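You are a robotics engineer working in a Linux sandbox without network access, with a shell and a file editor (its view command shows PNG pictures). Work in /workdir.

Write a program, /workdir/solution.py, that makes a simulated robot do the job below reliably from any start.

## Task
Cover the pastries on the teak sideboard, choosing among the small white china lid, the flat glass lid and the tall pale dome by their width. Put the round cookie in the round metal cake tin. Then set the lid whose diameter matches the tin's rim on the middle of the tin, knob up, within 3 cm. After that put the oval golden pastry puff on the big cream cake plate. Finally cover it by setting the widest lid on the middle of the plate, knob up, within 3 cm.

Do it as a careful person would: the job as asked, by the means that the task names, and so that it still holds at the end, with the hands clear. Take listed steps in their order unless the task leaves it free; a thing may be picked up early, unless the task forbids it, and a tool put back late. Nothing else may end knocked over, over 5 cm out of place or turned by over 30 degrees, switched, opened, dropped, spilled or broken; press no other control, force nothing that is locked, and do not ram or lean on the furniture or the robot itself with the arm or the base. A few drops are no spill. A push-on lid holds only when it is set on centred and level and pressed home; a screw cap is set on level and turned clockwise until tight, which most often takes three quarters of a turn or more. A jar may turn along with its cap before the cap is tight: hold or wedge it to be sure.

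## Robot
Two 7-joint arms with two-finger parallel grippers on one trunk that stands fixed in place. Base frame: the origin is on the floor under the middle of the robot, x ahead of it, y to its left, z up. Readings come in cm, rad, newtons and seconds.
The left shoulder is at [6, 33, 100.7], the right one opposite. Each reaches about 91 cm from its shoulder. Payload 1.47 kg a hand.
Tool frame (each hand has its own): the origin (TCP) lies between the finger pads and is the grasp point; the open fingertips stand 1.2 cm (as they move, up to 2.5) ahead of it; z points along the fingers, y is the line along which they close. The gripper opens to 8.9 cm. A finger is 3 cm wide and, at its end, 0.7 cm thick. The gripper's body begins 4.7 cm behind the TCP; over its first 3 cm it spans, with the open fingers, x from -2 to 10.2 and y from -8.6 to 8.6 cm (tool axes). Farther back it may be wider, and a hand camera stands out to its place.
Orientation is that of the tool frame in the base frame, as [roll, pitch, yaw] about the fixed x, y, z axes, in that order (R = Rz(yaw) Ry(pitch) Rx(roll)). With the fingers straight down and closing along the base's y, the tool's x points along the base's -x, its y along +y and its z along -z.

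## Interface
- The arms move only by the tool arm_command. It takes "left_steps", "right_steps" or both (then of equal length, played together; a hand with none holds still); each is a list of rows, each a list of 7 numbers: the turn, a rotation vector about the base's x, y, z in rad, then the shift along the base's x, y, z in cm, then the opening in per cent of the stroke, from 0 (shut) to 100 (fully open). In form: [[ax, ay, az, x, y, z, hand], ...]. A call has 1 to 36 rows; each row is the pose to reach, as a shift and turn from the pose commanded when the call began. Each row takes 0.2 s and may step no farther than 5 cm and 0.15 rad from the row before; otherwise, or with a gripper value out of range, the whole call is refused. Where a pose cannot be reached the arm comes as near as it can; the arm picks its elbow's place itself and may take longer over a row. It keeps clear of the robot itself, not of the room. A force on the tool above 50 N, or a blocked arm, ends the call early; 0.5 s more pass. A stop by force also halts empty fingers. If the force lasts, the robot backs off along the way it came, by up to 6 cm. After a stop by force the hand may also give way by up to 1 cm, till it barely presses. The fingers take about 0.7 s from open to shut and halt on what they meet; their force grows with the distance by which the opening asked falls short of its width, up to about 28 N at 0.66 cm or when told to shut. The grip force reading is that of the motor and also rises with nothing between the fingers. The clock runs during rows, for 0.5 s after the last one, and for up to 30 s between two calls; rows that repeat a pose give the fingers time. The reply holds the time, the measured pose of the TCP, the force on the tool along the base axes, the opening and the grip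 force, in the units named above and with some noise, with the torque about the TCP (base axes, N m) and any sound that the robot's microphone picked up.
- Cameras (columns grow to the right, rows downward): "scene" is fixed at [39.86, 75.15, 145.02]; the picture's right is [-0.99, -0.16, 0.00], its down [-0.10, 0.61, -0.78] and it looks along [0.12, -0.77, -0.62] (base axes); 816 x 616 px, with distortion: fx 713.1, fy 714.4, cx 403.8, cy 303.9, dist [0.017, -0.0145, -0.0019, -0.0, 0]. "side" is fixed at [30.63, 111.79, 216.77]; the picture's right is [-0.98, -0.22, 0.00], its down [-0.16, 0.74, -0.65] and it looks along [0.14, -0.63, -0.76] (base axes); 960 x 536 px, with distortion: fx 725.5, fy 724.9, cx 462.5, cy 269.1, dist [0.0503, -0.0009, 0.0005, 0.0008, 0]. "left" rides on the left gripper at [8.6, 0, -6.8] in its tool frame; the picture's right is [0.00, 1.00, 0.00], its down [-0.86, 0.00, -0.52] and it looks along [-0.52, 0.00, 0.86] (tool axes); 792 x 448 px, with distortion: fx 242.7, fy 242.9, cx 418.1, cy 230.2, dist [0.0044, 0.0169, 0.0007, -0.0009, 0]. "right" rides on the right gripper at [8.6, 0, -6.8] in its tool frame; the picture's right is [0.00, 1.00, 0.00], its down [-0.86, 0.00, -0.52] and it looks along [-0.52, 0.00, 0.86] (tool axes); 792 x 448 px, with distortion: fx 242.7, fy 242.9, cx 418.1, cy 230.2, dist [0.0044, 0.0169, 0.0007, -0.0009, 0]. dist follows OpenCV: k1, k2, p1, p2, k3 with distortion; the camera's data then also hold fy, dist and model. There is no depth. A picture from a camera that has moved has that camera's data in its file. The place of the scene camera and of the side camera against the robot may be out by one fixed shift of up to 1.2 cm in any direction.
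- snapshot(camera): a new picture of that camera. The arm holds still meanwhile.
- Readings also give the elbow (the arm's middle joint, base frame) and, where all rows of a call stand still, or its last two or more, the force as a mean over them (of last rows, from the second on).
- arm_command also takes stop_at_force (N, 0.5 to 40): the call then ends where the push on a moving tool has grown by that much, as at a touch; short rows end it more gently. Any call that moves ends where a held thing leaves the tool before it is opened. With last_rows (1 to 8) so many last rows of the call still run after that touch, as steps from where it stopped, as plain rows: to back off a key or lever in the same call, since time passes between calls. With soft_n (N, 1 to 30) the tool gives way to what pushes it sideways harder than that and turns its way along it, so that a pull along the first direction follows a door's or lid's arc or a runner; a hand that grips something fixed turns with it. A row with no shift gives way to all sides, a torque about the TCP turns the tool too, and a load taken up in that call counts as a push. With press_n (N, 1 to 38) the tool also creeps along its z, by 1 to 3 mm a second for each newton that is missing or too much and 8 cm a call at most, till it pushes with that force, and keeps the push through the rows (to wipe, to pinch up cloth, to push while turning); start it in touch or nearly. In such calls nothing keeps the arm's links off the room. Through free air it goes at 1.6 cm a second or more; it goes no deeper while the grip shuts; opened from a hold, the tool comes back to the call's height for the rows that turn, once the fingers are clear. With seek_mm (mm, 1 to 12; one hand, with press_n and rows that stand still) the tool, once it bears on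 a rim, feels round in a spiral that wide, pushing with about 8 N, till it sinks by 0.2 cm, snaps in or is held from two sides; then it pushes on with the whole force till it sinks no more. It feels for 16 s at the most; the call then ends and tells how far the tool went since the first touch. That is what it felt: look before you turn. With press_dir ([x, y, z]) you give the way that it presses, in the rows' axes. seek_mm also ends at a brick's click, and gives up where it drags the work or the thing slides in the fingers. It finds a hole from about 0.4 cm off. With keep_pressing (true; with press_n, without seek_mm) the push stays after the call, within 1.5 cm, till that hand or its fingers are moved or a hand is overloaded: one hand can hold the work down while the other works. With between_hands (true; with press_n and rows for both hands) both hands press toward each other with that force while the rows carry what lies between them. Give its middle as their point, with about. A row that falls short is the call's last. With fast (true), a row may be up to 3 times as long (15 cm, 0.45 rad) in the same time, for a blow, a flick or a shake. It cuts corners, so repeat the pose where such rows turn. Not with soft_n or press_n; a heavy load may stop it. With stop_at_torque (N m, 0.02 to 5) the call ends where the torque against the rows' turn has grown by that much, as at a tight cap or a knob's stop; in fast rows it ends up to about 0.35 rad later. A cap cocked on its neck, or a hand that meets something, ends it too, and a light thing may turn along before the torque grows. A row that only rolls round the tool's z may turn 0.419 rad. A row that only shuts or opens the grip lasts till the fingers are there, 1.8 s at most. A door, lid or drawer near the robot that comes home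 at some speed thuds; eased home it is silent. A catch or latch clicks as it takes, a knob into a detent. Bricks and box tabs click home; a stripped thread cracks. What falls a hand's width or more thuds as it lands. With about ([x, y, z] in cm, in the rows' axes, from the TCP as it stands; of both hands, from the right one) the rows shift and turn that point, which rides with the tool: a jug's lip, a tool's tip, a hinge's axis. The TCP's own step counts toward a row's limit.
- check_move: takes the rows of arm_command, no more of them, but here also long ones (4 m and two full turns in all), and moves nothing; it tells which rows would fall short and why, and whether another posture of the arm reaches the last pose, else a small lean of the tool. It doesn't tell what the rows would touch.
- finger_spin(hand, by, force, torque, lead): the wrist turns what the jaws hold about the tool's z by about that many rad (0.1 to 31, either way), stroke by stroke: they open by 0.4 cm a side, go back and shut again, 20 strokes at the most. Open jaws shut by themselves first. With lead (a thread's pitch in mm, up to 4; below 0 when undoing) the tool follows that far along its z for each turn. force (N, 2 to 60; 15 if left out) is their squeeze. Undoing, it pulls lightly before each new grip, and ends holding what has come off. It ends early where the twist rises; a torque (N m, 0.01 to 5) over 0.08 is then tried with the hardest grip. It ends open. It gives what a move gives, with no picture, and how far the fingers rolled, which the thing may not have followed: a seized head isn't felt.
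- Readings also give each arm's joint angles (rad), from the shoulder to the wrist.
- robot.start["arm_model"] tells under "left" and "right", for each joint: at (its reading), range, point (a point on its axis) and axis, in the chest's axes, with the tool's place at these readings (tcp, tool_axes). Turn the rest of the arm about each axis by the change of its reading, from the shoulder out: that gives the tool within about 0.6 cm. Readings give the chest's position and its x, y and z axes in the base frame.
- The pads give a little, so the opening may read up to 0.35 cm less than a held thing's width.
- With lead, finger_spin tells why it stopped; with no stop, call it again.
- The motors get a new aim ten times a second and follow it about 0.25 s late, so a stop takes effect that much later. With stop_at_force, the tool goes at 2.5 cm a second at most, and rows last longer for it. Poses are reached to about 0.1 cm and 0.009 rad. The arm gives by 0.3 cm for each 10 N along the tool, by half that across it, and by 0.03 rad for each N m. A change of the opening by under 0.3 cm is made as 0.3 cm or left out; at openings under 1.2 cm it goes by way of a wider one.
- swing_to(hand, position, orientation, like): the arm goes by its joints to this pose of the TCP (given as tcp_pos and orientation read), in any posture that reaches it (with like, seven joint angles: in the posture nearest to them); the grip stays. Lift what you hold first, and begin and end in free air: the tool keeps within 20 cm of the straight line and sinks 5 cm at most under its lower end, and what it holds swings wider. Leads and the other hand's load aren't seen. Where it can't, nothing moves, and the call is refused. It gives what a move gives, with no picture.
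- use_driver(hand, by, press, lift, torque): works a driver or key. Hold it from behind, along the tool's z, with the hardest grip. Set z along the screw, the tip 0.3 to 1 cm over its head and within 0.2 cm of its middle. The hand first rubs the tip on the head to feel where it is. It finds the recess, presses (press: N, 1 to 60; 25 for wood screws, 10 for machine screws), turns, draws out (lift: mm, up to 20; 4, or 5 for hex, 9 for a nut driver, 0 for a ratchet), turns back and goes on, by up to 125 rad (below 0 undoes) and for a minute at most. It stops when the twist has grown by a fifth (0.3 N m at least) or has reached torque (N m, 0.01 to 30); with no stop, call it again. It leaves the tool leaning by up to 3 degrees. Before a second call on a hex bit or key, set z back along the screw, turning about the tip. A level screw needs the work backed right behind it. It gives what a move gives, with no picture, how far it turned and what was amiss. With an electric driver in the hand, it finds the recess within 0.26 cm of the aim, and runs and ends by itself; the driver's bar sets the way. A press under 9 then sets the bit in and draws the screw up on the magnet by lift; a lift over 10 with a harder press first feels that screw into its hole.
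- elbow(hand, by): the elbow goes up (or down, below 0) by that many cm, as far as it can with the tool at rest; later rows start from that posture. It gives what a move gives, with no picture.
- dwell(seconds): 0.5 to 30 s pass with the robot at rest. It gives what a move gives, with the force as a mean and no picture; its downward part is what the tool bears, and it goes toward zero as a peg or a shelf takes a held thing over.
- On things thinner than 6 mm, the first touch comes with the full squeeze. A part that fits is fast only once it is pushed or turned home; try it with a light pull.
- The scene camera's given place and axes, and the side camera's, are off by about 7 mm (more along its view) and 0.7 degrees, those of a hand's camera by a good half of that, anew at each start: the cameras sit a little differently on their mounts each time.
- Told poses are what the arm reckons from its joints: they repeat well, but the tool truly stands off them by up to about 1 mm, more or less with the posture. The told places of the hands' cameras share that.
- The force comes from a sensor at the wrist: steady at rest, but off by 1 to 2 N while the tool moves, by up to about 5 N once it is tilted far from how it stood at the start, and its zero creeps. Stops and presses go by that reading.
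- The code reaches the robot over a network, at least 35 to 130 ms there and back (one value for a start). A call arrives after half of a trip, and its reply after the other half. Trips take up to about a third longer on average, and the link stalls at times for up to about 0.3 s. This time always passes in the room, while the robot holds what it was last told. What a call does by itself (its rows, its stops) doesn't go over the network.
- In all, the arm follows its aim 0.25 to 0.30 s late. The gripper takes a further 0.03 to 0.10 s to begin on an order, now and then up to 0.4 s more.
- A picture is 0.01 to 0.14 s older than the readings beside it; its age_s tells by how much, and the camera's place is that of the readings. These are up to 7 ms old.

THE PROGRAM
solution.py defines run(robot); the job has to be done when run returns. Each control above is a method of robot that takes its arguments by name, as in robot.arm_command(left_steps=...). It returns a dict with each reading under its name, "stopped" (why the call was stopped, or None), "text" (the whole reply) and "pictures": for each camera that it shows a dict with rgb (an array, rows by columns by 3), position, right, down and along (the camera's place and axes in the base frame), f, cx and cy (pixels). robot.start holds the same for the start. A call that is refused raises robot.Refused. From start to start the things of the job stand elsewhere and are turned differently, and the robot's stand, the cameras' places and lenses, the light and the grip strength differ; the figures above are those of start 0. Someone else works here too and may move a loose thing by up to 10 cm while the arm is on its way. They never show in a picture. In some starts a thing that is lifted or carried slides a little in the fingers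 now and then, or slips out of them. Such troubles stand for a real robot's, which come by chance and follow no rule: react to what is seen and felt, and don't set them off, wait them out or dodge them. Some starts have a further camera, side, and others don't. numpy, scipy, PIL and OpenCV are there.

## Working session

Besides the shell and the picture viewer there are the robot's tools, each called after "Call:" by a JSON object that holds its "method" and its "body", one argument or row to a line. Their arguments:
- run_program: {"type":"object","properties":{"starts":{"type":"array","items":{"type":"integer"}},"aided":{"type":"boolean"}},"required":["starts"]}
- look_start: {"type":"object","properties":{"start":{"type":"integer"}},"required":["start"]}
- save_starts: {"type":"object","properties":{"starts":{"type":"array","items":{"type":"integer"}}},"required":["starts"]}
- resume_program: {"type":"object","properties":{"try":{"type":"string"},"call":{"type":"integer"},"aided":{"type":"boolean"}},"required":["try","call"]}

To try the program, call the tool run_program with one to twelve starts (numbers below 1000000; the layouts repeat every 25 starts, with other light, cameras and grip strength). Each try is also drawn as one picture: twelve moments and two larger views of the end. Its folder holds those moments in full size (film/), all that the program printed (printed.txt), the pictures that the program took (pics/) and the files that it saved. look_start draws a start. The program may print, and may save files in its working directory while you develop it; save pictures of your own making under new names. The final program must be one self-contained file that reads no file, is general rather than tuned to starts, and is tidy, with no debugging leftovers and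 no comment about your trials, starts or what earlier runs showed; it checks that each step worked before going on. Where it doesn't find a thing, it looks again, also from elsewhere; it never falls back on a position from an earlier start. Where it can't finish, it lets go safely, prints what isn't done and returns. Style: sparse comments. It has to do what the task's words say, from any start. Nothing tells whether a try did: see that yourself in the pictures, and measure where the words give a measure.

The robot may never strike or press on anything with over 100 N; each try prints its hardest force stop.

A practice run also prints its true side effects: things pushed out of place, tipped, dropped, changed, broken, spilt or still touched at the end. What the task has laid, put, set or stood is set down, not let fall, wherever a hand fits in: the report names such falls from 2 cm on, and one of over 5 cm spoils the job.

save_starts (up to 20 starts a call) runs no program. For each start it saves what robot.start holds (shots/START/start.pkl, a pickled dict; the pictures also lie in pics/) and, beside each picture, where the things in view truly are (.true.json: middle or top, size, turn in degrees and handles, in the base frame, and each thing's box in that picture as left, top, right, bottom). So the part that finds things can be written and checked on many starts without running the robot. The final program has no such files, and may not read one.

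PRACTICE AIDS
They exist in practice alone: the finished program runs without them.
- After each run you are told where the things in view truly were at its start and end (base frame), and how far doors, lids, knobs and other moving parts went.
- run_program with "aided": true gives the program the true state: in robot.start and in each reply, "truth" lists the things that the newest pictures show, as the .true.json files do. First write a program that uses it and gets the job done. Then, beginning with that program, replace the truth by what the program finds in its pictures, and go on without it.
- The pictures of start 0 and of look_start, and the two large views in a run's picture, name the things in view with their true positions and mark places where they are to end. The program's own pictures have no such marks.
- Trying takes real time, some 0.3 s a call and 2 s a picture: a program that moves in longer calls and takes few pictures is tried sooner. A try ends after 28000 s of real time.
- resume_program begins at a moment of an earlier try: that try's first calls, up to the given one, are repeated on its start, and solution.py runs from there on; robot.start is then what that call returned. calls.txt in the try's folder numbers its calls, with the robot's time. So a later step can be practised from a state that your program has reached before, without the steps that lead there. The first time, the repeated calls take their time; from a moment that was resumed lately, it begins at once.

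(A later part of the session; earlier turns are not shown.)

View /workdir/runs/033_start1010/film.png

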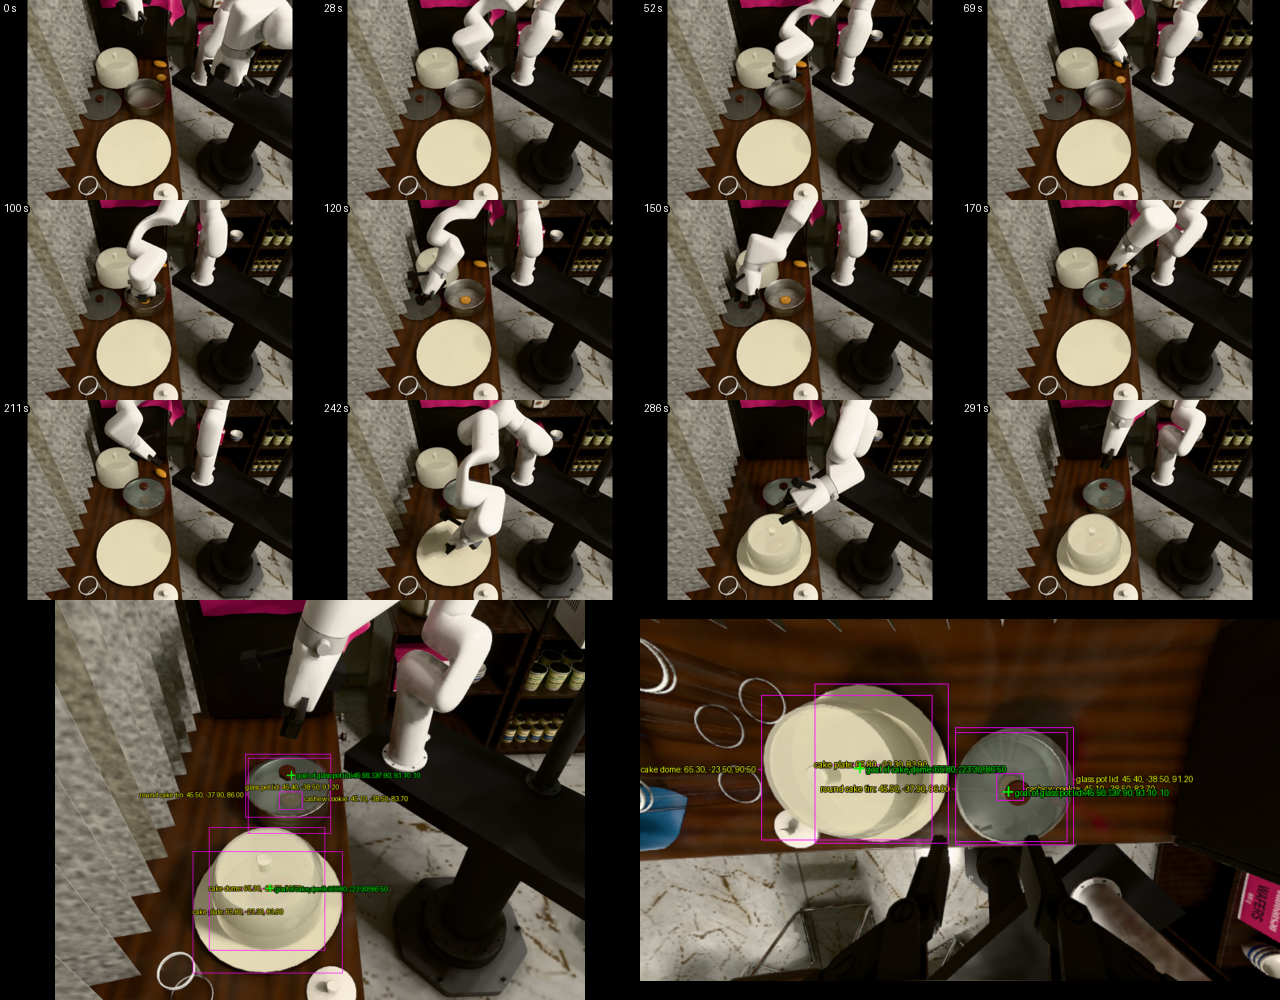

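Call:
{"method": "run_program", "body": {
  "starts": [1000,1001,1002,1003,1004,1005,1006,1007,1008,1009]
}}

```text
start 1000: the program ran to its end; ended at 174 s after 133 calls; force stops 0; side effects: none; picture: runs/034_start1000/film.png
truly, at the start (base frame, cm): cashew cookie middle [53.1, -13.7, 83.4], turned 81.0 degrees; round cake tin middle [59.0, 0.0, 86.0], turned -90.0 degrees; glass pot lid middle [79.0, 1.0, 85.2], turned -90.0 degrees; curry puff middle [50.3, -23.5, 84.3], turned -128.0 degrees; cake plate middle [63.0, 25.0, 83.9], turned -90.0 degrees; cake dome middle [72.7, -19.0, 89.5], turned -90.0 degrees; china mug lid middle [52.0, 42.0, 84.5], turned -90.0 degrees; big black oven door middle [48.0, -57.3, 103.1], turned to 0.0 degrees (shut 0.0, open 88.0)
truly, at the end (base frame, cm): cashew cookie middle [58.1, 3.1, 83.7], turned 83.0 degrees; round cake tin middle [58.2, 2.9, 86.0], turned -90.0 degrees; glass pot lid middle [58.1, 3.3, 91.2], turned -105.0 degrees; cake plate middle [63.0, 25.0, 83.9], turned -90.0 degrees; cake dome middle [63.0, 25.4, 90.5], turned -81.0 degrees; big black oven door middle [48.0, -57.3, 103.1], turned to 0.0 degrees (shut 0.0, open 88.0); pink towel middle [56.4, -61.0, 117.3], its own corners [[45.9, -28.8, 103.7], [47.1, -95.9, 104.9], [77.2, -93.2, 113.3], [77.1, -29.3, 113.0]], 69% lying open; back blind slat middle [87.0, 2.2, 145.5], turned to 0.0 degrees (shut -2.0, open 70.0); back blind slat middle [87.0, 9.9, 145.5], turned to -0.0 degrees (shut -2.0, open 70.0)
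truly, parts that move: big black oven door turns from 0 (shut) to 88 (open) degrees: 0 at the start, 0 to 0 on the way, 0 at the end; back blind slat turns from -2 (shut) to 70 (open) degrees: 0 at the start, 0 to 0 on the way, 0 at the end; back blind slat turns from -2 (shut) to 70 (open) degrees: 0 at the start, 0 to 0 on the way, -0 at the end; teak sideboard eighth door turns from 0 (shut) to 100 (open) degrees: 0 at the start, 0 to 0 on the way, 0 at the end; back blind slat turns from -2 (shut) to 70 (open) degrees: 0 at the start, 0 to 0 on the way, 0 at the end; back blind slat turns from -2 (shut) to 70 (open) degrees: 0 at the start, 0 to 0 on the way, 0 at the end
Trying again: the puff slipped out

start 1001: the program ran to its end; ended at 169 s after 116 calls; force stops 0; side effects: none; picture: runs/034_start1001/film.png
truly, at the start (base frame, cm): cashew cookie middle [51.4, -22.0, 83.4], turned 22.0 degrees; round cake tin middle [54.0, -5.0, 86.0], turned -90.0 degrees; glass pot lid middle [74.0, -4.0, 85.2], turned -90.0 degrees; curry puff middle [44.8, -25.1, 84.3], turned -87.0 degrees; cake plate middle [58.0, 20.0, 83.9], turned -90.0 degrees; cake dome middle [67.7, -24.0, 89.5], turned -90.0 degrees; china mug lid middle [47.0, 37.0, 84.5], turned -90.0 degrees; drinking glass middle [56.0, 45.0, 88.8], turned -90.0 degrees; big black oven door middle [43.0, -62.4, 103.1], turned to 0.0 degrees (shut 0.0, open 88.0)
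truly, at the end (base frame, cm): cashew cookie middle [53.7, -4.9, 83.7], turned 16.0 degrees; round cake tin middle [54.0, -5.0, 86.0], turned -90.0 degrees; glass pot lid middle [53.8, -4.8, 91.2], turned -106.0 degrees; cake plate middle [58.0, 20.0, 83.9], turned -90.0 degrees; cake dome middle [57.8, 20.1, 90.5], turned -89.0 degrees; big black oven door middle [43.0, -62.4, 103.1], turned to 0.0 degrees (shut 0.0, open 88.0); pink towel middle [51.4, -66.0, 117.3], its own corners [[40.9, -33.8, 103.7], [42.0, -100.9, 104.9], [72.2, -98.2, 113.3], [72.1, -34.3, 113.0]], 69% lying open; back blind slat middle [82.0, -2.8, 145.5], turned to 0.0 degrees (shut -2.0, open 70.0); back blind slat middle [82.0, 4.9, 145.5], turned to -0.0 degrees (shut -2.0, open 70.0); back blind slat middle [82.0, -10.4, 145.5], turned to 0.0 degrees (shut -2.0, open 70.0)
truly, parts that move: big black oven door turns from 0 (shut) to 88 (open) degrees: 0 at the start, 0 to 0 on the way, 0 at the end; back blind slat turns from -2 (shut) to 70 (open) degrees: 0 at the start, 0 to 0 on the way, 0 at the end; back blind slat turns from -2 (shut) to 70 (open) degrees: 0 at the start, 0 to 0 on the way, -0 at the end; teak sideboard eighth door turns from 0 (shut) to 100 (open) degrees: 0 at the start, 0 to 0 on the way, 0 at the end; back blind slat turns from -2 (shut) to 70 (open) degrees: 0 at the start, 0 to 0 on the way, 0 at the end; back blind slat turns from -2 (shut) to 70 (open) degrees: 0 at the start, 0 to 0 on the way, 0 at the end; back blind slat turns from -2 (shut) to 70 (open) degrees: 0 at the start, 0 to 0 on the way, 0 at the end

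start 1002: the program ran to its end; ended at 193 s after 143 calls; force stops 0; side effects: none; picture: runs/034_start1002/film.png
truly, at the start (base frame, cm): cashew cookie middle [59.6, -13.8, 83.4], turned 41.0 degrees; round cake tin middle [64.0, 0.0, 86.0], turned -90.0 degrees; glass pot lid middle [84.0, 1.0, 85.2], turned -90.0 degrees; curry puff middle [57.9, -24.6, 84.3], turned -164.0 degrees; cake plate middle [68.0, 25.0, 83.9], turned -90.0 degrees; cake dome middle [77.7, -19.0, 89.5], turned -90.0 degrees
truly, at the end (base frame, cm): cashew cookie middle [64.2, -0.1, 83.7], turned 46.0 degrees; round cake tin middle [64.0, 0.0, 86.0], turned -90.0 degrees; glass pot lid middle [64.2, -0.1, 91.2], turned -90.0 degrees; cake plate middle [68.0, 25.0, 83.9], turned -90.0 degrees; cake dome middle [68.2, 24.8, 90.5], turned -87.0 degrees; big black oven door middle [53.0, -57.3, 103.1], turned to 0.0 degrees (shut 0.0, open 88.0); pink towel middle [61.4, -61.0, 117.3], its own corners [[50.9, -28.8, 103.7], [52.1, -95.9, 104.9], [82.2, -93.2, 113.3], [82.1, -29.3, 113.0]], 69% lying open; back blind slat middle [92.0, 9.9, 145.5], turned to 0.0 degrees (shut -2.0, open 70.0); back blind slat middle [92.0, 2.2, 145.5], turned to 0.0 degrees (shut -2.0, open 70.0); drinking glass middle [80.0, 42.0, 88.8], turned -90.0 degrees; back blind slat middle [92.0, 17.5, 145.5], turned to 0.0 degrees (shut -2.0, open 70.0)
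truly, parts that move: big black oven door turns from 0 (shut) to 88 (open) degrees: 0 at the start, 0 to 0 on the way, 0 at the end; back blind slat turns from -2 (shut) to 70 (open) degrees: 0 at the start, 0 to 0 on the way, 0 at the end; back blind slat turns from -2 (shut) to 70 (open) degrees: 0 at the start, 0 to 0 on the way, 0 at the end; teak sideboard eighth door turns from 0 (shut) to 100 (open) degrees: 0 at the start, 0 to 0 on the way, 0 at the end; back blind slat turns from -2 (shut) to 70 (open) degrees: 0 at the start, 0 to 0 on the way, 0 at the end

start 1003: the program ran to its end; ended at 165 s after 123 calls; force stops 0; side effects: none; picture: runs/034_start1003/film.png
truly, at the start (base frame, cm): cashew cookie middle [51.7, -8.1, 83.4], turned 16.0 degrees; round cake tin middle [60.0, 6.2, 86.0], turned -180.0 degrees; glass pot lid middle [79.0, 6.0, 85.2], turned -90.0 degrees; curry puff middle [49.7, -19.7, 84.3], turned 43.0 degrees; cake plate middle [63.0, 30.0, 83.9], turned -90.0 degrees; cake dome middle [72.7, -14.0, 89.5], turned -90.0 degrees
truly, at the end (base frame, cm): cashew cookie middle [60.0, 6.4, 83.7], turned 17.0 degrees; round cake tin middle [60.0, 6.2, 86.0], turned -180.0 degrees; glass pot lid middle [60.0, 6.3, 91.2], turned -95.0 degrees; cake plate middle [63.0, 30.0, 83.9], turned -90.0 degrees; cake dome middle [63.2, 30.1, 90.5], turned -91.0 degrees; big black oven door middle [48.0, -52.3, 103.1], turned to 0.0 degrees (shut 0.0, open 88.0); pink towel middle [56.4, -56.0, 117.3], its own corners [[45.9, -23.7, 103.6], [47.1, -90.9, 104.9], [77.2, -88.2, 113.3], [77.1, -24.3, 113.0]], 69% lying open; back blind slat middle [87.0, 7.2, 145.5], turned to 0.0 degrees (shut -2.0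, open 70.0); back blind slat middle [87.0, 14.9, 145.5], turned to -0.0 degrees (shut -2.0, open 70.0)
truly, parts that move: big black oven door turns from 0 (shut) to 88 (open) degrees: 0 at the start, 0 to 0 on the way, 0 at the end; back blind slat turns from -2 (shut) to 70 (open) degrees: 0 at the start, 0 to 0 on the way, 0 at the end; back blind slat turns from -2 (shut) to 70 (open) degrees: 0 at the start, 0 to 0 on the way, -0 at the end; teak sideboard eighth door turns from 0 (shut) to 100 (open) degrees: 0 at the start, 0 to 0 on the way, 0 at the end; back blind slat turns from -2 (shut) to 70 (open) degrees: 0 at the start, 0 to 0 on the way, 0 at the end; back blind slat turns from -2 (shut) to 70 (open) degrees: 0 at the start, 0 to 0 on the way, 0 at the end

start 1004: the program ran to its end; ended at 166 s after 126 calls; force stops 0; side effects: none; picture: runs/034_start1004/film.png
truly, at the start (base frame, cm): cashew cookie middle [55.5, -15.0, 83.4], turned 9.0 degrees; round cake tin middle [59.0, 0.0, 86.0], turned -90.0 degrees; glass pot lid middle [79.0, 1.0, 85.2], turned -90.0 degrees; curry puff middle [56.5, -23.3, 84.3], turned 142.0 degrees; cake plate middle [63.0, 25.0, 83.9], turned -90.0 degrees; cake dome middle [72.7, -19.0, 89.5], turned -90.0 degrees; china mug lid middle [52.0, 42.0, 84.5], turned -90.0 degrees; big black oven door middle [48.0, -57.4, 103.1], turned to 0.0 degrees (shut 0.0, open 88.0)
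truly, at the end (base frame, cm): cashew cookie middle [58.9, 0.0, 83.7], turned 8.0 degrees; round cake tin middle [59.0, 0.0, 86.0], turned -90.0 degrees; glass pot lid middle [58.8, 0.0, 91.2], turned -82.0 degrees; cake plate middle [63.0, 25.0, 83.9], turned -90.0 degrees; cake dome middle [63.2, 25.0, 90.5], turned -90.0 degrees; big black oven door middle [48.0, -57.4, 103.1], turned to 0.0 degrees (shut 0.0, open 88.0); pink towel middle [56.4, -61.0, 117.3], its own corners [[45.9, -28.8, 103.7], [47.0, -95.9, 104.9], [77.2, -93.2, 113.3], [77.1, -29.3, 113.0]], 69% lying open; back blind slat middle [87.0, 2.2, 145.5], turned to 0.1 degrees (shut -2.0, open 70.0); back blind slat middle [87.0, 9.9, 145.5], turned to 0.1 degrees (shut -2.0, open 70.0)
truly, parts that move: big black oven door turns from 0 (shut) to 88 (open) degrees: 0 at the start, 0 to 0 on the way, 0 at the end; back blind slat turns from -2 (shut) to 70 (open) degrees: 0 at the start, 0 to 0.1 on the way, 0.1 at the end; back blind slat turns from -2 (shut) to 70 (open) degrees: 0 at the start, 0 to 0.1 on the way, 0.1 at the end; back blind slat turns from -2 (shut) to 70 (open) degrees: 0 at the start, 0 to 0 on the way, 0 at the end; teak sideboard eighth door turns from 0 (shut) to 100 (open) degrees: 0 at the start, 0 to 0 on the way, 0 at the end; back blind slat turns from -2 (shut) to 70 (open) degrees: 0 at the start, 0 to 0 on the way, 0 at the end; back blind slat turns from -2 (shut) to 70 (open) degrees: 0 at the start, 0 to 0 on the way, 0 at the end

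start 1005: the program ran to its end; ended at 189 s after 143 calls; force stops 0; side effects: none; picture: runs/034_start1005/film.png
truly, at the start (base frame, cm): cashew cookie middle [54.0, -10.0, 83.4], turned -90.0 degrees; round cake tin middle [55.8, 6.4, 86.0], turned -179.0 degrees; glass pot lid middle [79.0, 6.0, 85.2], turned -90.0 degrees; curry puff middle [57.2, -17.9, 84.3], turned -140.0 degrees; cake plate middle [63.0, 30.0, 83.9], turned -90.0 degrees; cake dome middle [72.7, -14.0, 89.5], turned -90.0 degrees; china mug lid middle [52.0, 47.0, 84.5], turned -90.0 degrees; drinking glass middle [61.0, 55.0, 88.8], turned -90.0 degrees; big black oven door middle [48.0, -52.3, 103.1], turned to 0.0 degrees (shut 0.0, open 88.0)
truly, at the end (base frame, cm): cashew cookie middle [56.0, 6.4, 83.7], turned -90.0 degrees; round cake tin middle [55.8, 6.4, 86.0], turned -179.0 degrees; glass pot lid middle [56.0, 6.1, 91.2], turned -91.0 degrees; cake plate middle [63.0, 30.0, 83.9], turned -90.0 degrees; cake dome middle [63.4, 29.8, 90.5], turned -89.0 degrees; big black oven door middle [48.0, -52.3, 103.1], turned to 0.0 degrees (shut 0.0, open 88.0); pink towel middle [56.4, -56.0, 117.3], its own corners [[45.9, -23.7, 103.6], [47.1, -90.9, 104.9], [77.2, -88.2, 113.3], [77.1, -24.3, 113.0]], 68% lying open; back blind slat middle [87.0, 7.2, 145.5], turned to 0.0 degrees (shut -2.0, open 70.0); back blind slat middle [87.0, 14.9, 145.5], turned to 0.0 degrees (shut -2.0, open 70.0)
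truly, parts that move: big black oven door turns from 0 (shut) to 88 (open) degrees: 0 at the start, 0 to 0 on the way, 0 at the end; back blind slat turns from -2 (shut) to 70 (open) degrees: 0 at the start, 0 to 0 on the way, 0 at the end; back blind slat turns from -2 (shut) to 70 (open) degrees: 0 at the start, 0 to 0 on the way, 0 at the end; teak sideboard eighth door turns from 0 (shut) to 100 (open) degrees: 0 at the start, 0 to 0 on the way, 0 at the end; back blind slat turns from -2 (shut) to 70 (open) degrees: 0 at the start, 0 to 0 on the way, 0 at the end

start 1006: the program ran to its end; ended at 170 s after 123 calls; force stops 0; side effects: none; picture: runs/034_start1006/film.png
truly, at the start (base frame, cm): cashew cookie middle [56.2, -14.8, 83.4], turned 42.0 degrees; round cake tin middle [59.0, 0.0, 86.0], turned -90.0 degrees; glass pot lid middle [79.0, 1.0, 85.2], turned -90.0 degrees; curry puff middle [50.6, -24.0, 84.3], turned 135.0 degrees; cake plate middle [63.0, 25.0, 83.9], turned -90.0 degrees; cake dome middle [72.7, -19.0, 89.5], turned -90.0 degrees; big black oven door middle [48.0, -57.4, 103.1], turned to 0.0 degrees (shut 0.0, open 88.0)
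truly, at the end (base frame, cm): cashew cookie middle [59.1, 0.2, 83.7], turned 43.0 degrees; round cake tin middle [59.0, 0.0, 86.0], turned -90.0 degrees; glass pot lid middle [59.1, 0.1, 91.2], turned -107.0 degrees; cake plate middle [63.0, 25.0, 83.9], turned -90.0 degrees; cake dome middle [63.4, 25.2, 90.5], turned -90.0 degrees; big black oven door middle [48.0, -57.4, 103.1], turned to 0.0 degrees (shut 0.0, open 88.0); pink towel middle [56.4, -61.0, 117.3], its own corners [[45.9, -28.8, 103.7], [47.0, -95.9, 104.9], [77.2, -93.2, 113.3], [77.1, -29.3, 113.0]], 69% lying open; back blind slat middle [87.0, 2.2, 145.5], turned to 0.0 degrees (shut -2.0, open 70.0); back blind slat middle [87.0, 9.9, 145.5], turned to 0.0 degrees (shut -2.0, open 70.0)
truly, parts that move: big black oven door turns from 0 (shut) to 88 (open) degrees: 0 at the start, 0 to 0 on the way, 0 at the end; back blind slat turns from -2 (shut) to 70 (open) degrees: 0 at the start, 0 to 0 on the way, 0 at the end; back blind slat turns from -2 (shut) to 70 (open) degrees: 0 at the start, 0 to 0 on the way, 0 at the end; teak sideboard eighth door turns from 0 (shut) to 100 (open) degrees: 0 at the start, 0 to 0 on the way, 0 at the end; back blind slat turns from -2 (shut) to 70 (open) degrees: 0 at the start, 0 to 0 on the way, 0 at the end; back blind slat turns from -2 (shut) to 70 (open) degrees: 0 at the start, 0 to 0 on the way, 0 at the end; back blind slat turns from -2 (shut) to 70 (open) degrees: 0 at the start, 0 to 0 on the way, 0 at the end

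start 1007: the program ran to its end; ended at 196 s after 143 calls; force stops 0; side effects: none; picture: runs/034_start1007/film.png
truly, at the start (base frame, cm): cashew cookie middle [50.2, -16.3, 83.4], turned -44.0 degrees; round cake tin middle [59.0, 0.0, 86.0], turned -90.0 degrees; glass pot lid middle [79.0, 1.0, 85.2], turned -90.0 degrees; curry puff middle [52.1, -23.3, 84.3], turned 6.0 degrees; cake plate middle [63.0, 25.0, 83.9], turned -90.0 degrees; cake dome middle [72.7, -19.0, 89.5], turned -90.0 degrees; big black oven door middle [48.0, -57.4, 103.1], turned to 0.0 degrees (shut 0.0, open 88.0)
truly, at the end (base frame, cm): cashew cookie middle [59.0, 0.3, 83.7], turned -47.0 degrees; round cake tin middle [59.0, 0.0, 86.0], turned -90.0 degrees; glass pot lid middle [59.0, 0.2, 91.2], turned -90.0 degrees; cake plate middle [63.0, 25.0, 83.9], turned -90.0 degrees; cake dome middle [63.1, 25.1, 90.5], turned -89.0 degrees; big black oven door middle [48.0, -57.4, 103.1], turned to 0.0 degrees (shut 0.0, open 88.0); pink towel middle [56.4, -61.0, 117.3], its own corners [[45.9, -28.8, 103.7], [47.0, -95.9, 104.9], [77.2, -93.2, 113.3], [77.1, -29.3, 113.0]], 69% lying open; back blind slat middle [87.0, 2.2, 145.5], turned to 0.0 degrees (shut -2.0, open 70.0); back blind slat middle [87.0, 9.9, 145.5], turned to 0.0 degrees (shut -2.0, open 70.0)
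truly, parts that move: big black oven door turns from 0 (shut) to 88 (open) degrees: 0 at the start, 0 to 0 on the way, 0 at the end; back blind slat turns from -2 (shut) to 70 (open) degrees: 0 at the start, 0 to 0 on the way, 0 at the end; back blind slat turns from -2 (shut) to 70 (open) degrees: 0 at the start, 0 to 0 on the way, 0 at the end; back blind slat turns from -2 (shut) to 70 (open) degrees: 0 at the start, 0 to 0 on the way, 0 at the end; back blind slat turns from -2 (shut) to 70 (open) degrees: 0 at the start, 0 to 0 on the way, 0 at the end; teak sideboard eighth door turns from 0 (shut) to 100 (open) degrees: 0 at the start, 0 to 0 on the way, 0 at the end; back blind slat turns from -2 (shut) to 70 (open) degrees: 0 at the start, 0 to 0 on the way, 0 at the end

start 1008: the program ran to its end; ended at 294 s after 217 calls; force stops 0; side effects: none; picture: runs/034_start1008/film.png
truly, at the start (base frame, cm): cashew cookie middle [52.3, -13.9, 83.4], turned 170.0 degrees; round cake tin middle [59.0, 1.3, 86.0], turned 87.0 degrees; glass pot lid middle [79.0, 1.0, 85.2], turned -90.0 degrees; curry puff middle [50.2, -25.4, 84.3], turned 26.0 degrees; cake plate middle [63.0, 25.0, 83.9], turned -90.0 degrees; cake dome middle [72.7, -19.0, 89.5], turned -90.0 degrees; china mug lid middle [52.0, 42.0, 84.5], turned -90.0 degrees
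truly, at the end (base frame, cm): cashew cookie middle [59.0, 1.3, 83.7], turned 76.0 degrees; round cake tin middle [59.0, 1.3, 86.0], turned 87.0 degrees; glass pot lid middle [59.0, 1.3, 91.2], turned -92.0 degrees; cake plate middle [63.0, 25.0, 83.9], turned -90.0 degrees; cake dome middle [62.8, 24.9, 90.5], turned -111.0 degrees; big black oven door middle [48.0, -57.4, 103.1], turned to 0.0 degrees (shut 0.0, open 88.0); pink towel middle [56.4, -61.0, 117.3], its own corners [[45.9, -28.8, 103.7], [47.0, -95.9, 104.9], [77.2, -93.2, 113.3], [77.1, -29.3, 113.0]], 69% lying open; back blind slat middle [87.0, 2.2, 145.5], turned to 0.0 degrees (shut -2.0, open 70.0); back blind slat middle [87.0, 9.9, 145.5], turned to -0.0 degrees (shut -2.0, open 70.0)
truly, parts that move: big black oven door turns from 0 (shut) to 88 (open) degrees: 0 at the start, 0 to 0 on the way, 0 at the end; back blind slat turns from -2 (shut) to 70 (open) degrees: 0 at the start, 0 to 0 on the way, 0 at the end; back blind slat turns from -2 (shut) to 70 (open) degrees: 0 at the start, 0 to 0 on the way, -0 at the end; teak sideboard eighth door turns from 0 (shut) to 100 (open) degrees: 0 at the start, 0 to 0 on the way, 0 at the end; back blind slat turns from -2 (shut) to 70 (open) degrees: 0 at the start, 0 to 0 on the way, 0 at the end; back blind slat turns from -2 (shut) to 70 (open) degrees: 0 at the start, 0 to 0 on the way, 0 at the end
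Trying again: the glass lid slipped out

start 1009: the program ran to its end; ended at 161 s after 116 calls; force stops 0; side effects: none; picture: runs/034_start1009/film.png
truly, at the start (base frame, cm): cashew cookie middle [44.0, -22.6, 83.4], turned 88.0 degrees; round cake tin middle [54.0, -5.0, 86.0], turned -90.0 degrees; glass pot lid middle [74.0, -4.0, 85.2], turned -90.0 degrees; curry puff middle [52.7, -22.8, 84.3], turned 109.0 degrees; cake plate middle [58.0, 20.0, 83.9], turned -90.0 degrees; cake dome middle [67.7, -24.0, 89.5], turned -90.0 degrees; china mug lid middle [47.0, 37.0, 84.5], turned -90.0 degrees
truly, at the end (base frame, cm): cashew cookie middle [54.2, -4.7, 83.7], turned 87.0 degrees; round cake tin middle [54.0, -5.0, 86.0], turned -90.0 degrees; glass pot lid middle [53.9, -4.6, 91.2], turned -80.0 degrees; cake plate middle [58.0, 20.0, 83.9], turned -90.0 degrees; cake dome middle [57.9, 20.3, 90.5], turned -89.0 degrees; big black oven door middle [43.0, -62.3, 103.1], turned to 0.0 degrees (shut 0.0, open 88.0); pink towel middle [51.4, -66.0, 117.3], its own corners [[40.9, -33.8, 103.7], [42.1, -100.9, 104.9], [72.2, -98.2, 113.3], [72.1, -34.3, 113.0]], 69% lying open; back blind slat middle [82.0, -2.8, 145.5], turned to 0.0 degrees (shut -2.0, open 70.0); back blind slat middle [82.0, 4.9, 145.5], turned to -0.0 degrees (shut -2.0, open 70.0)
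truly, parts that move: big black oven door turns from 0 (shut) to 88 (open) degrees: 0 at the start, 0 to 0 on the way, 0 at the end; teak sideboard eighth door turns from 0 (shut) to 100 (open) degrees: 0 at the start, 0 to 0 on the way, 0 at the end; back blind slat turns from -2 (shut) to 70 (open) degrees: 0 at the start, 0 to 0 on the way, 0 at the end; back blind slat turns from -2 (shut) to 70 (open) degrees: 0 at the start, 0 to 0 on the way, 0 at the end; back blind slat turns from -2 (shut) to 70 (open) degrees: 0 at the start, 0 to 0 on the way, 0 at the end; back blind slat turns from -2 (shut) to 70 (open) degrees: 0 at the start, 0 to 0 on the way, 0 at the end; back blind slat turns from -2 (shut) to 70 (open) degrees: -0 at the start, -0 to -0 on the way, -0 at the end
```

View /workdir/runs/034_start1000/film.png

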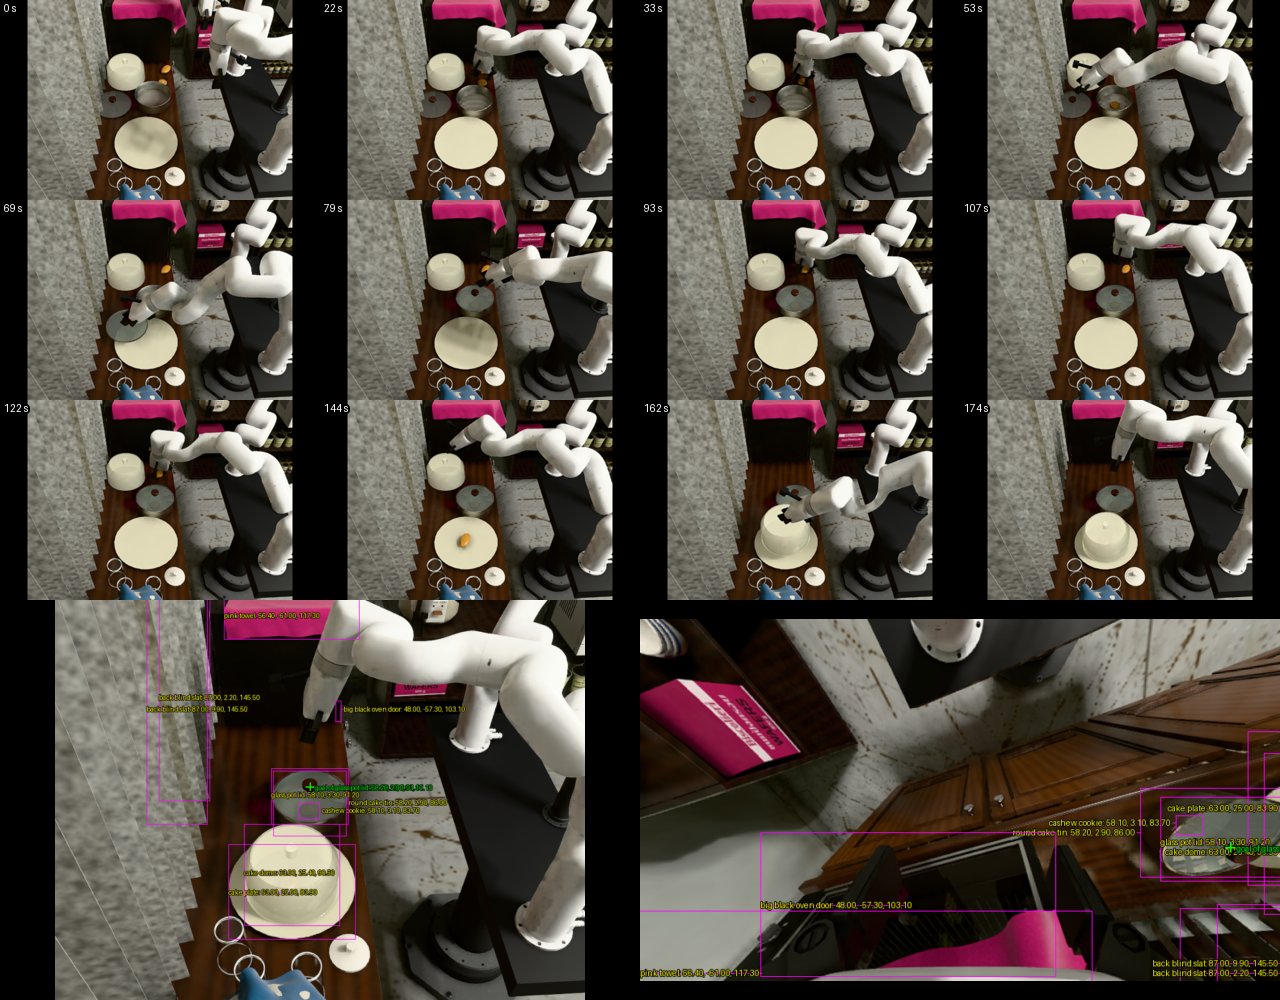

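View /workdir/runs/034_start1008/film.png

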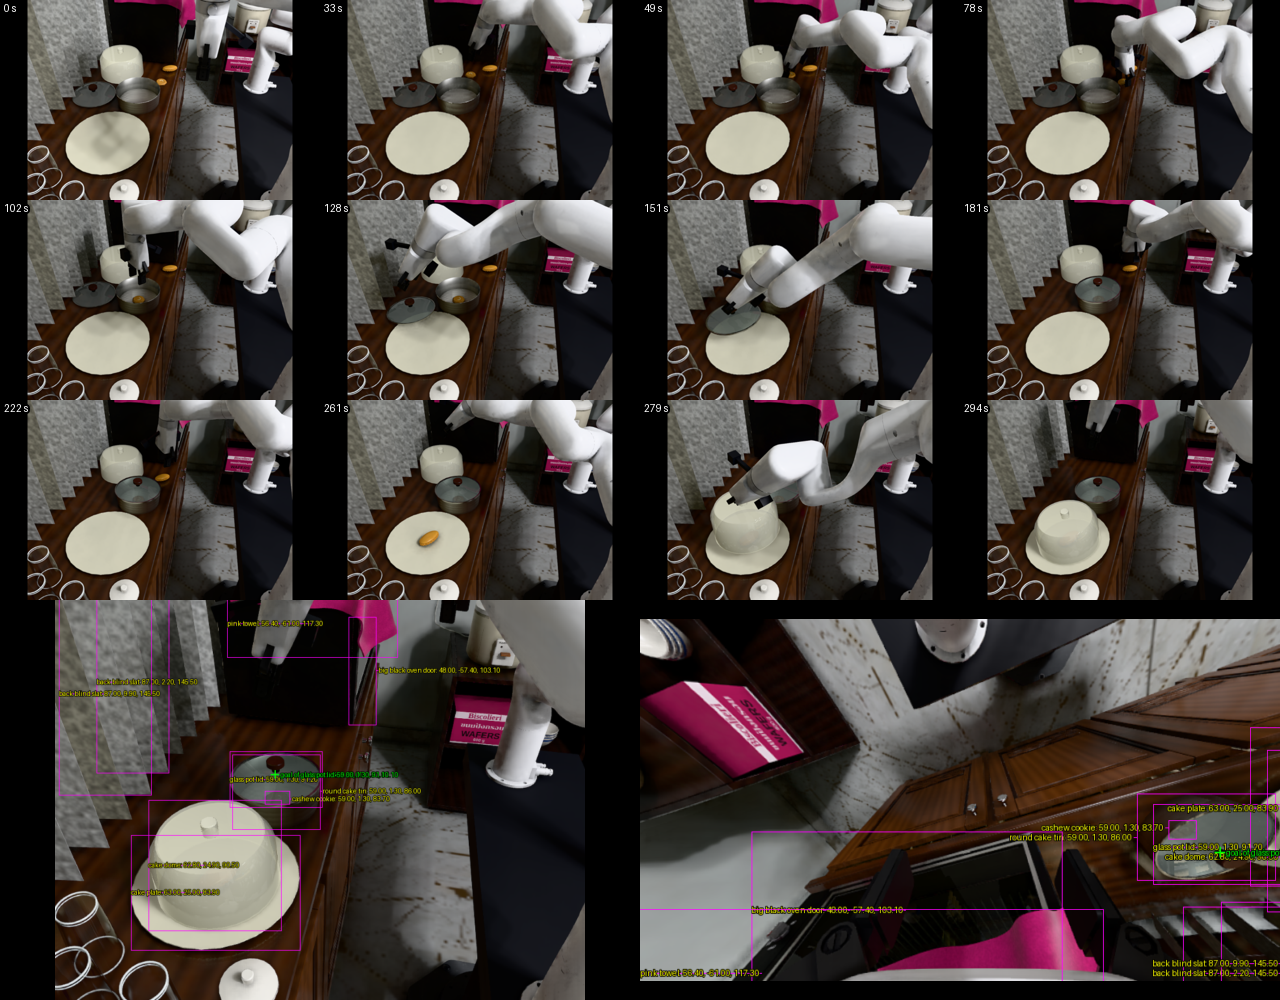

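```bash
cd /workdir; ls runs/034_start1000 runs/034_start1000/film; ls runs/034_start1000/pics | grep png | tr '\n' ' '; echo; cat runs/034_start1000/calls.txt | tr '\n' ';' | cut -c1-4000; cat mont.py; cp -r src bak/src_034; cp solution.py bak/solution_034.py
```

```text
runs/034_start1000:
calls.txt
film
film.png
pics
printed.txt
solution.py

runs/034_start1000/film:
00_0s.png
01_22s.png
02_33s.png
03_53s.png
04_69s.png
05_79s.png
06_93s.png
07_107s.png
08_122s.png
09_144s.png
10_162s.png
11_174s.png
000_left.png 000_right.png 000_scene.png 000_side.png 006_left.png 008_left.png 009_scene.png 010_side.png 013_left.png 018_left.png 019_scene.png 020_side.png 027_left.png 028_scene.png 029_side.png 036_left.png 037_scene.png 038_side.png 041_left.png 042_scene.png 043_side.png 045_left.png 048_left.png 049_scene.png 050_side.png 056_left.png 057_scene.png 058_side.png 065_left.png 066_scene.png 067_side.png 070_left.png 071_scene.png 072_side.png 075_left.png 077_left.png 078_scene.png 079_side.png 087_left.png 088_scene.png 089_side.png 092_left.png 093_scene.png 094_side.png 096_left.png 099_left.png 100_scene.png 101_side.png 110_left.png 111_scene.png 112_side.png 119_left.png 120_scene.png 121_side.png 124_left.png 125_scene.png 126_side.png 128_left.png 130_left.png 131_scene.png 132_side.png 138_left.png 139_scene.png 140_side.png 146_left.png 147_scene.png 148_side.png 150_left.png 151_scene.png 152_side.png 
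1 6.5 s arm_command;2 9.8 s arm_command;3 12.9 s arm_command;4 13.0 s snapshot;5 16.9 s arm_command;6 17.0 s snapshot;7 17.1 s snapshot;8 17.2 s snapshot;9 22.4 s arm_command;10 22.4 s snapshot;11 24.3 s arm_command;12 26.6 s arm_command;13 27.4 s arm_command;14 27.4 s snapshot;15 27.5 s snapshot;16 27.6 s snapshot;17 30.5 s arm_command;18 31.9 s arm_command;19 33.1 s arm_command;20 34.6 s arm_command;21 37.5 s arm_command;22 37.5 s snapshot;23 37.6 s snapshot;24 37.7 s snapshot;25 41.0 s arm_command;26 43.1 s arm_command;27 44.3 s arm_command;28 45.3 s arm_command;29 46.4 s arm_command;30 46.5 s snapshot;31 46.6 s snapshot;32 46.7 s snapshot;33 53.4 s arm_command;34 53.4 s snapshot;35 53.5 s snapshot;36 53.6 s snapshot;37 58.3 s arm_command;38 58.4 s snapshot;39 60.4 s arm_command;40 60.5 s snapshot;41 60.6 s snapshot;42 60.7 s snapshot;43 64.0 s arm_command;44 65.1 s arm_command;45 69.4 s arm_command;46 72.4 s arm_command;47 72.4 s snapshot;48 72.5 s snapshot;49 72.6 s snapshot;50 73.9 s arm_command;51 75.1 s arm_command;52 76.5 s arm_command;53 77.5 s arm_command;54 79.0 s arm_command;55 79.0 s snapshot;56 79.1 s snapshot;57 79.2 s snapshot;58 85.0 s arm_command;59 85.1 s snapshot;60 85.2 s snapshot;61 85.3 s snapshot;62 90.3 s arm_command;63 90.4 s snapshot;64 92.4 s arm_command;65 92.5 s snapshot;66 92.6 s snapshot;67 92.7 s snapshot;68 94.7 s arm_command;69 95.7 s arm_command;70 96.7 s arm_command;71 97.7 s arm_command;72 98.7 s arm_command;73 100.6 s arm_command;74 100.7 s snapshot;75 100.8 s snapshot;76 100.9 s snapshot;77 106.6 s arm_command;78 106.7 s snapshot;79 106.8 s snapshot;80 106.9 s snapshot;81 112.1 s arm_command;82 112.1 s snapshot;83 114.1 s arm_command;84 114.2 s snapshot;85 114.2 s snapshot;86 114.4 s snapshot;87 116.4 s arm_command;88 117.2 s arm_command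;89 118.1 s arm_command;90 119.1 s arm_command;91 120.2 s arm_command;92 122.4 s arm_command;93 127.5 s arm_command;94 127.6 s snapshot;95 127.7 s snapshot;96 127.8 s snapshot;97 128.9 s arm_command;98 131.1 s arm_command;99 134.3 s arm_command;100 135.3 s arm_command;101 136.4 s arm_command;102 136.5 s snapshot;103 136.6 s snapshot;104 136.7 s snapshot;105 143.9 s arm_command;106 144.0 s snapshot;107 144.1 s snapshot;108 144.2 s snapshot;109 148.9 s arm_command;110 148.9 s snapshot;111 150.9 s arm_command;112 151.0 s snapshot;113 151.1 s snapshot;114 151.2 s snapshot;115 153.9 s arm_command;116 155.0 s arm_command;117 157.0 s arm_command;118 162.4 s arm_command;119 162.4 s snapshot;120 162.5 s snapshot;121 162.6 s snapshot;122 164.9 s arm_command;123 166.0 s arm_command;124 167.5 s arm_command;125 168.6 s arm_command;126 169.9 s arm_command;127 170.0 s snapshot;128 170.1 s snapshot;129 170.2 s snapshot;130 174.2 s arm_command;131 174.2 s snapshot;132 174.3 s snapshot;133 174.4 s snapshot;
import sys,cv2,numpy as np
out=sys.argv[1]; cols=int(sys.argv[2]); sc=float(sys.argv[3]); fs=sys.argv[4:]
ims=[cv2.imread(f) for f in fs]; 
ims=[cv2.resize(i,None,fx=sc,fy=sc,interpolation=cv2.INTER_AREA) for i in ims]
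H=max(i.shape[0] for i in ims); W=max(i.shape[1] for i in ims)
rows=(len(ims)+cols-1)//cols; o=np.zeros((rows*H,cols*W,3),np.uint8)
for k,(i,f) in enumerate(zip(ims,fs)):
    cv2.putText(i,'/'.join(f.split('/')[-3::2]),(3,12),0,.4,(0,255,0),1); o[k//cols*H:k//cols*H+i.shape[0],k%cols*W:k%cols*W+i.shape[1]]=i
cv2.imwrite(out,o)
```

```bash
cd /workdir; fs=""; for r in runs/033_* runs/034_*; do f=$(ls $r/pics/*_scene.png | tail -5 | head -1); fs="$fs $f"; done; python mont.py m.png 5 0.36 $fs; python mont.py m2.png 3 0.55 runs/034_start1000/pics/000_scene.png runs/034_start1000/pics/009_scene.png runs/034_start1000/pics/019_scene.png runs/034_start1000/pics/006_left.png runs/034_start1000/pics/008_left.png runs/034_start1000/pics/013_left.png
```

```text
(no output)
```

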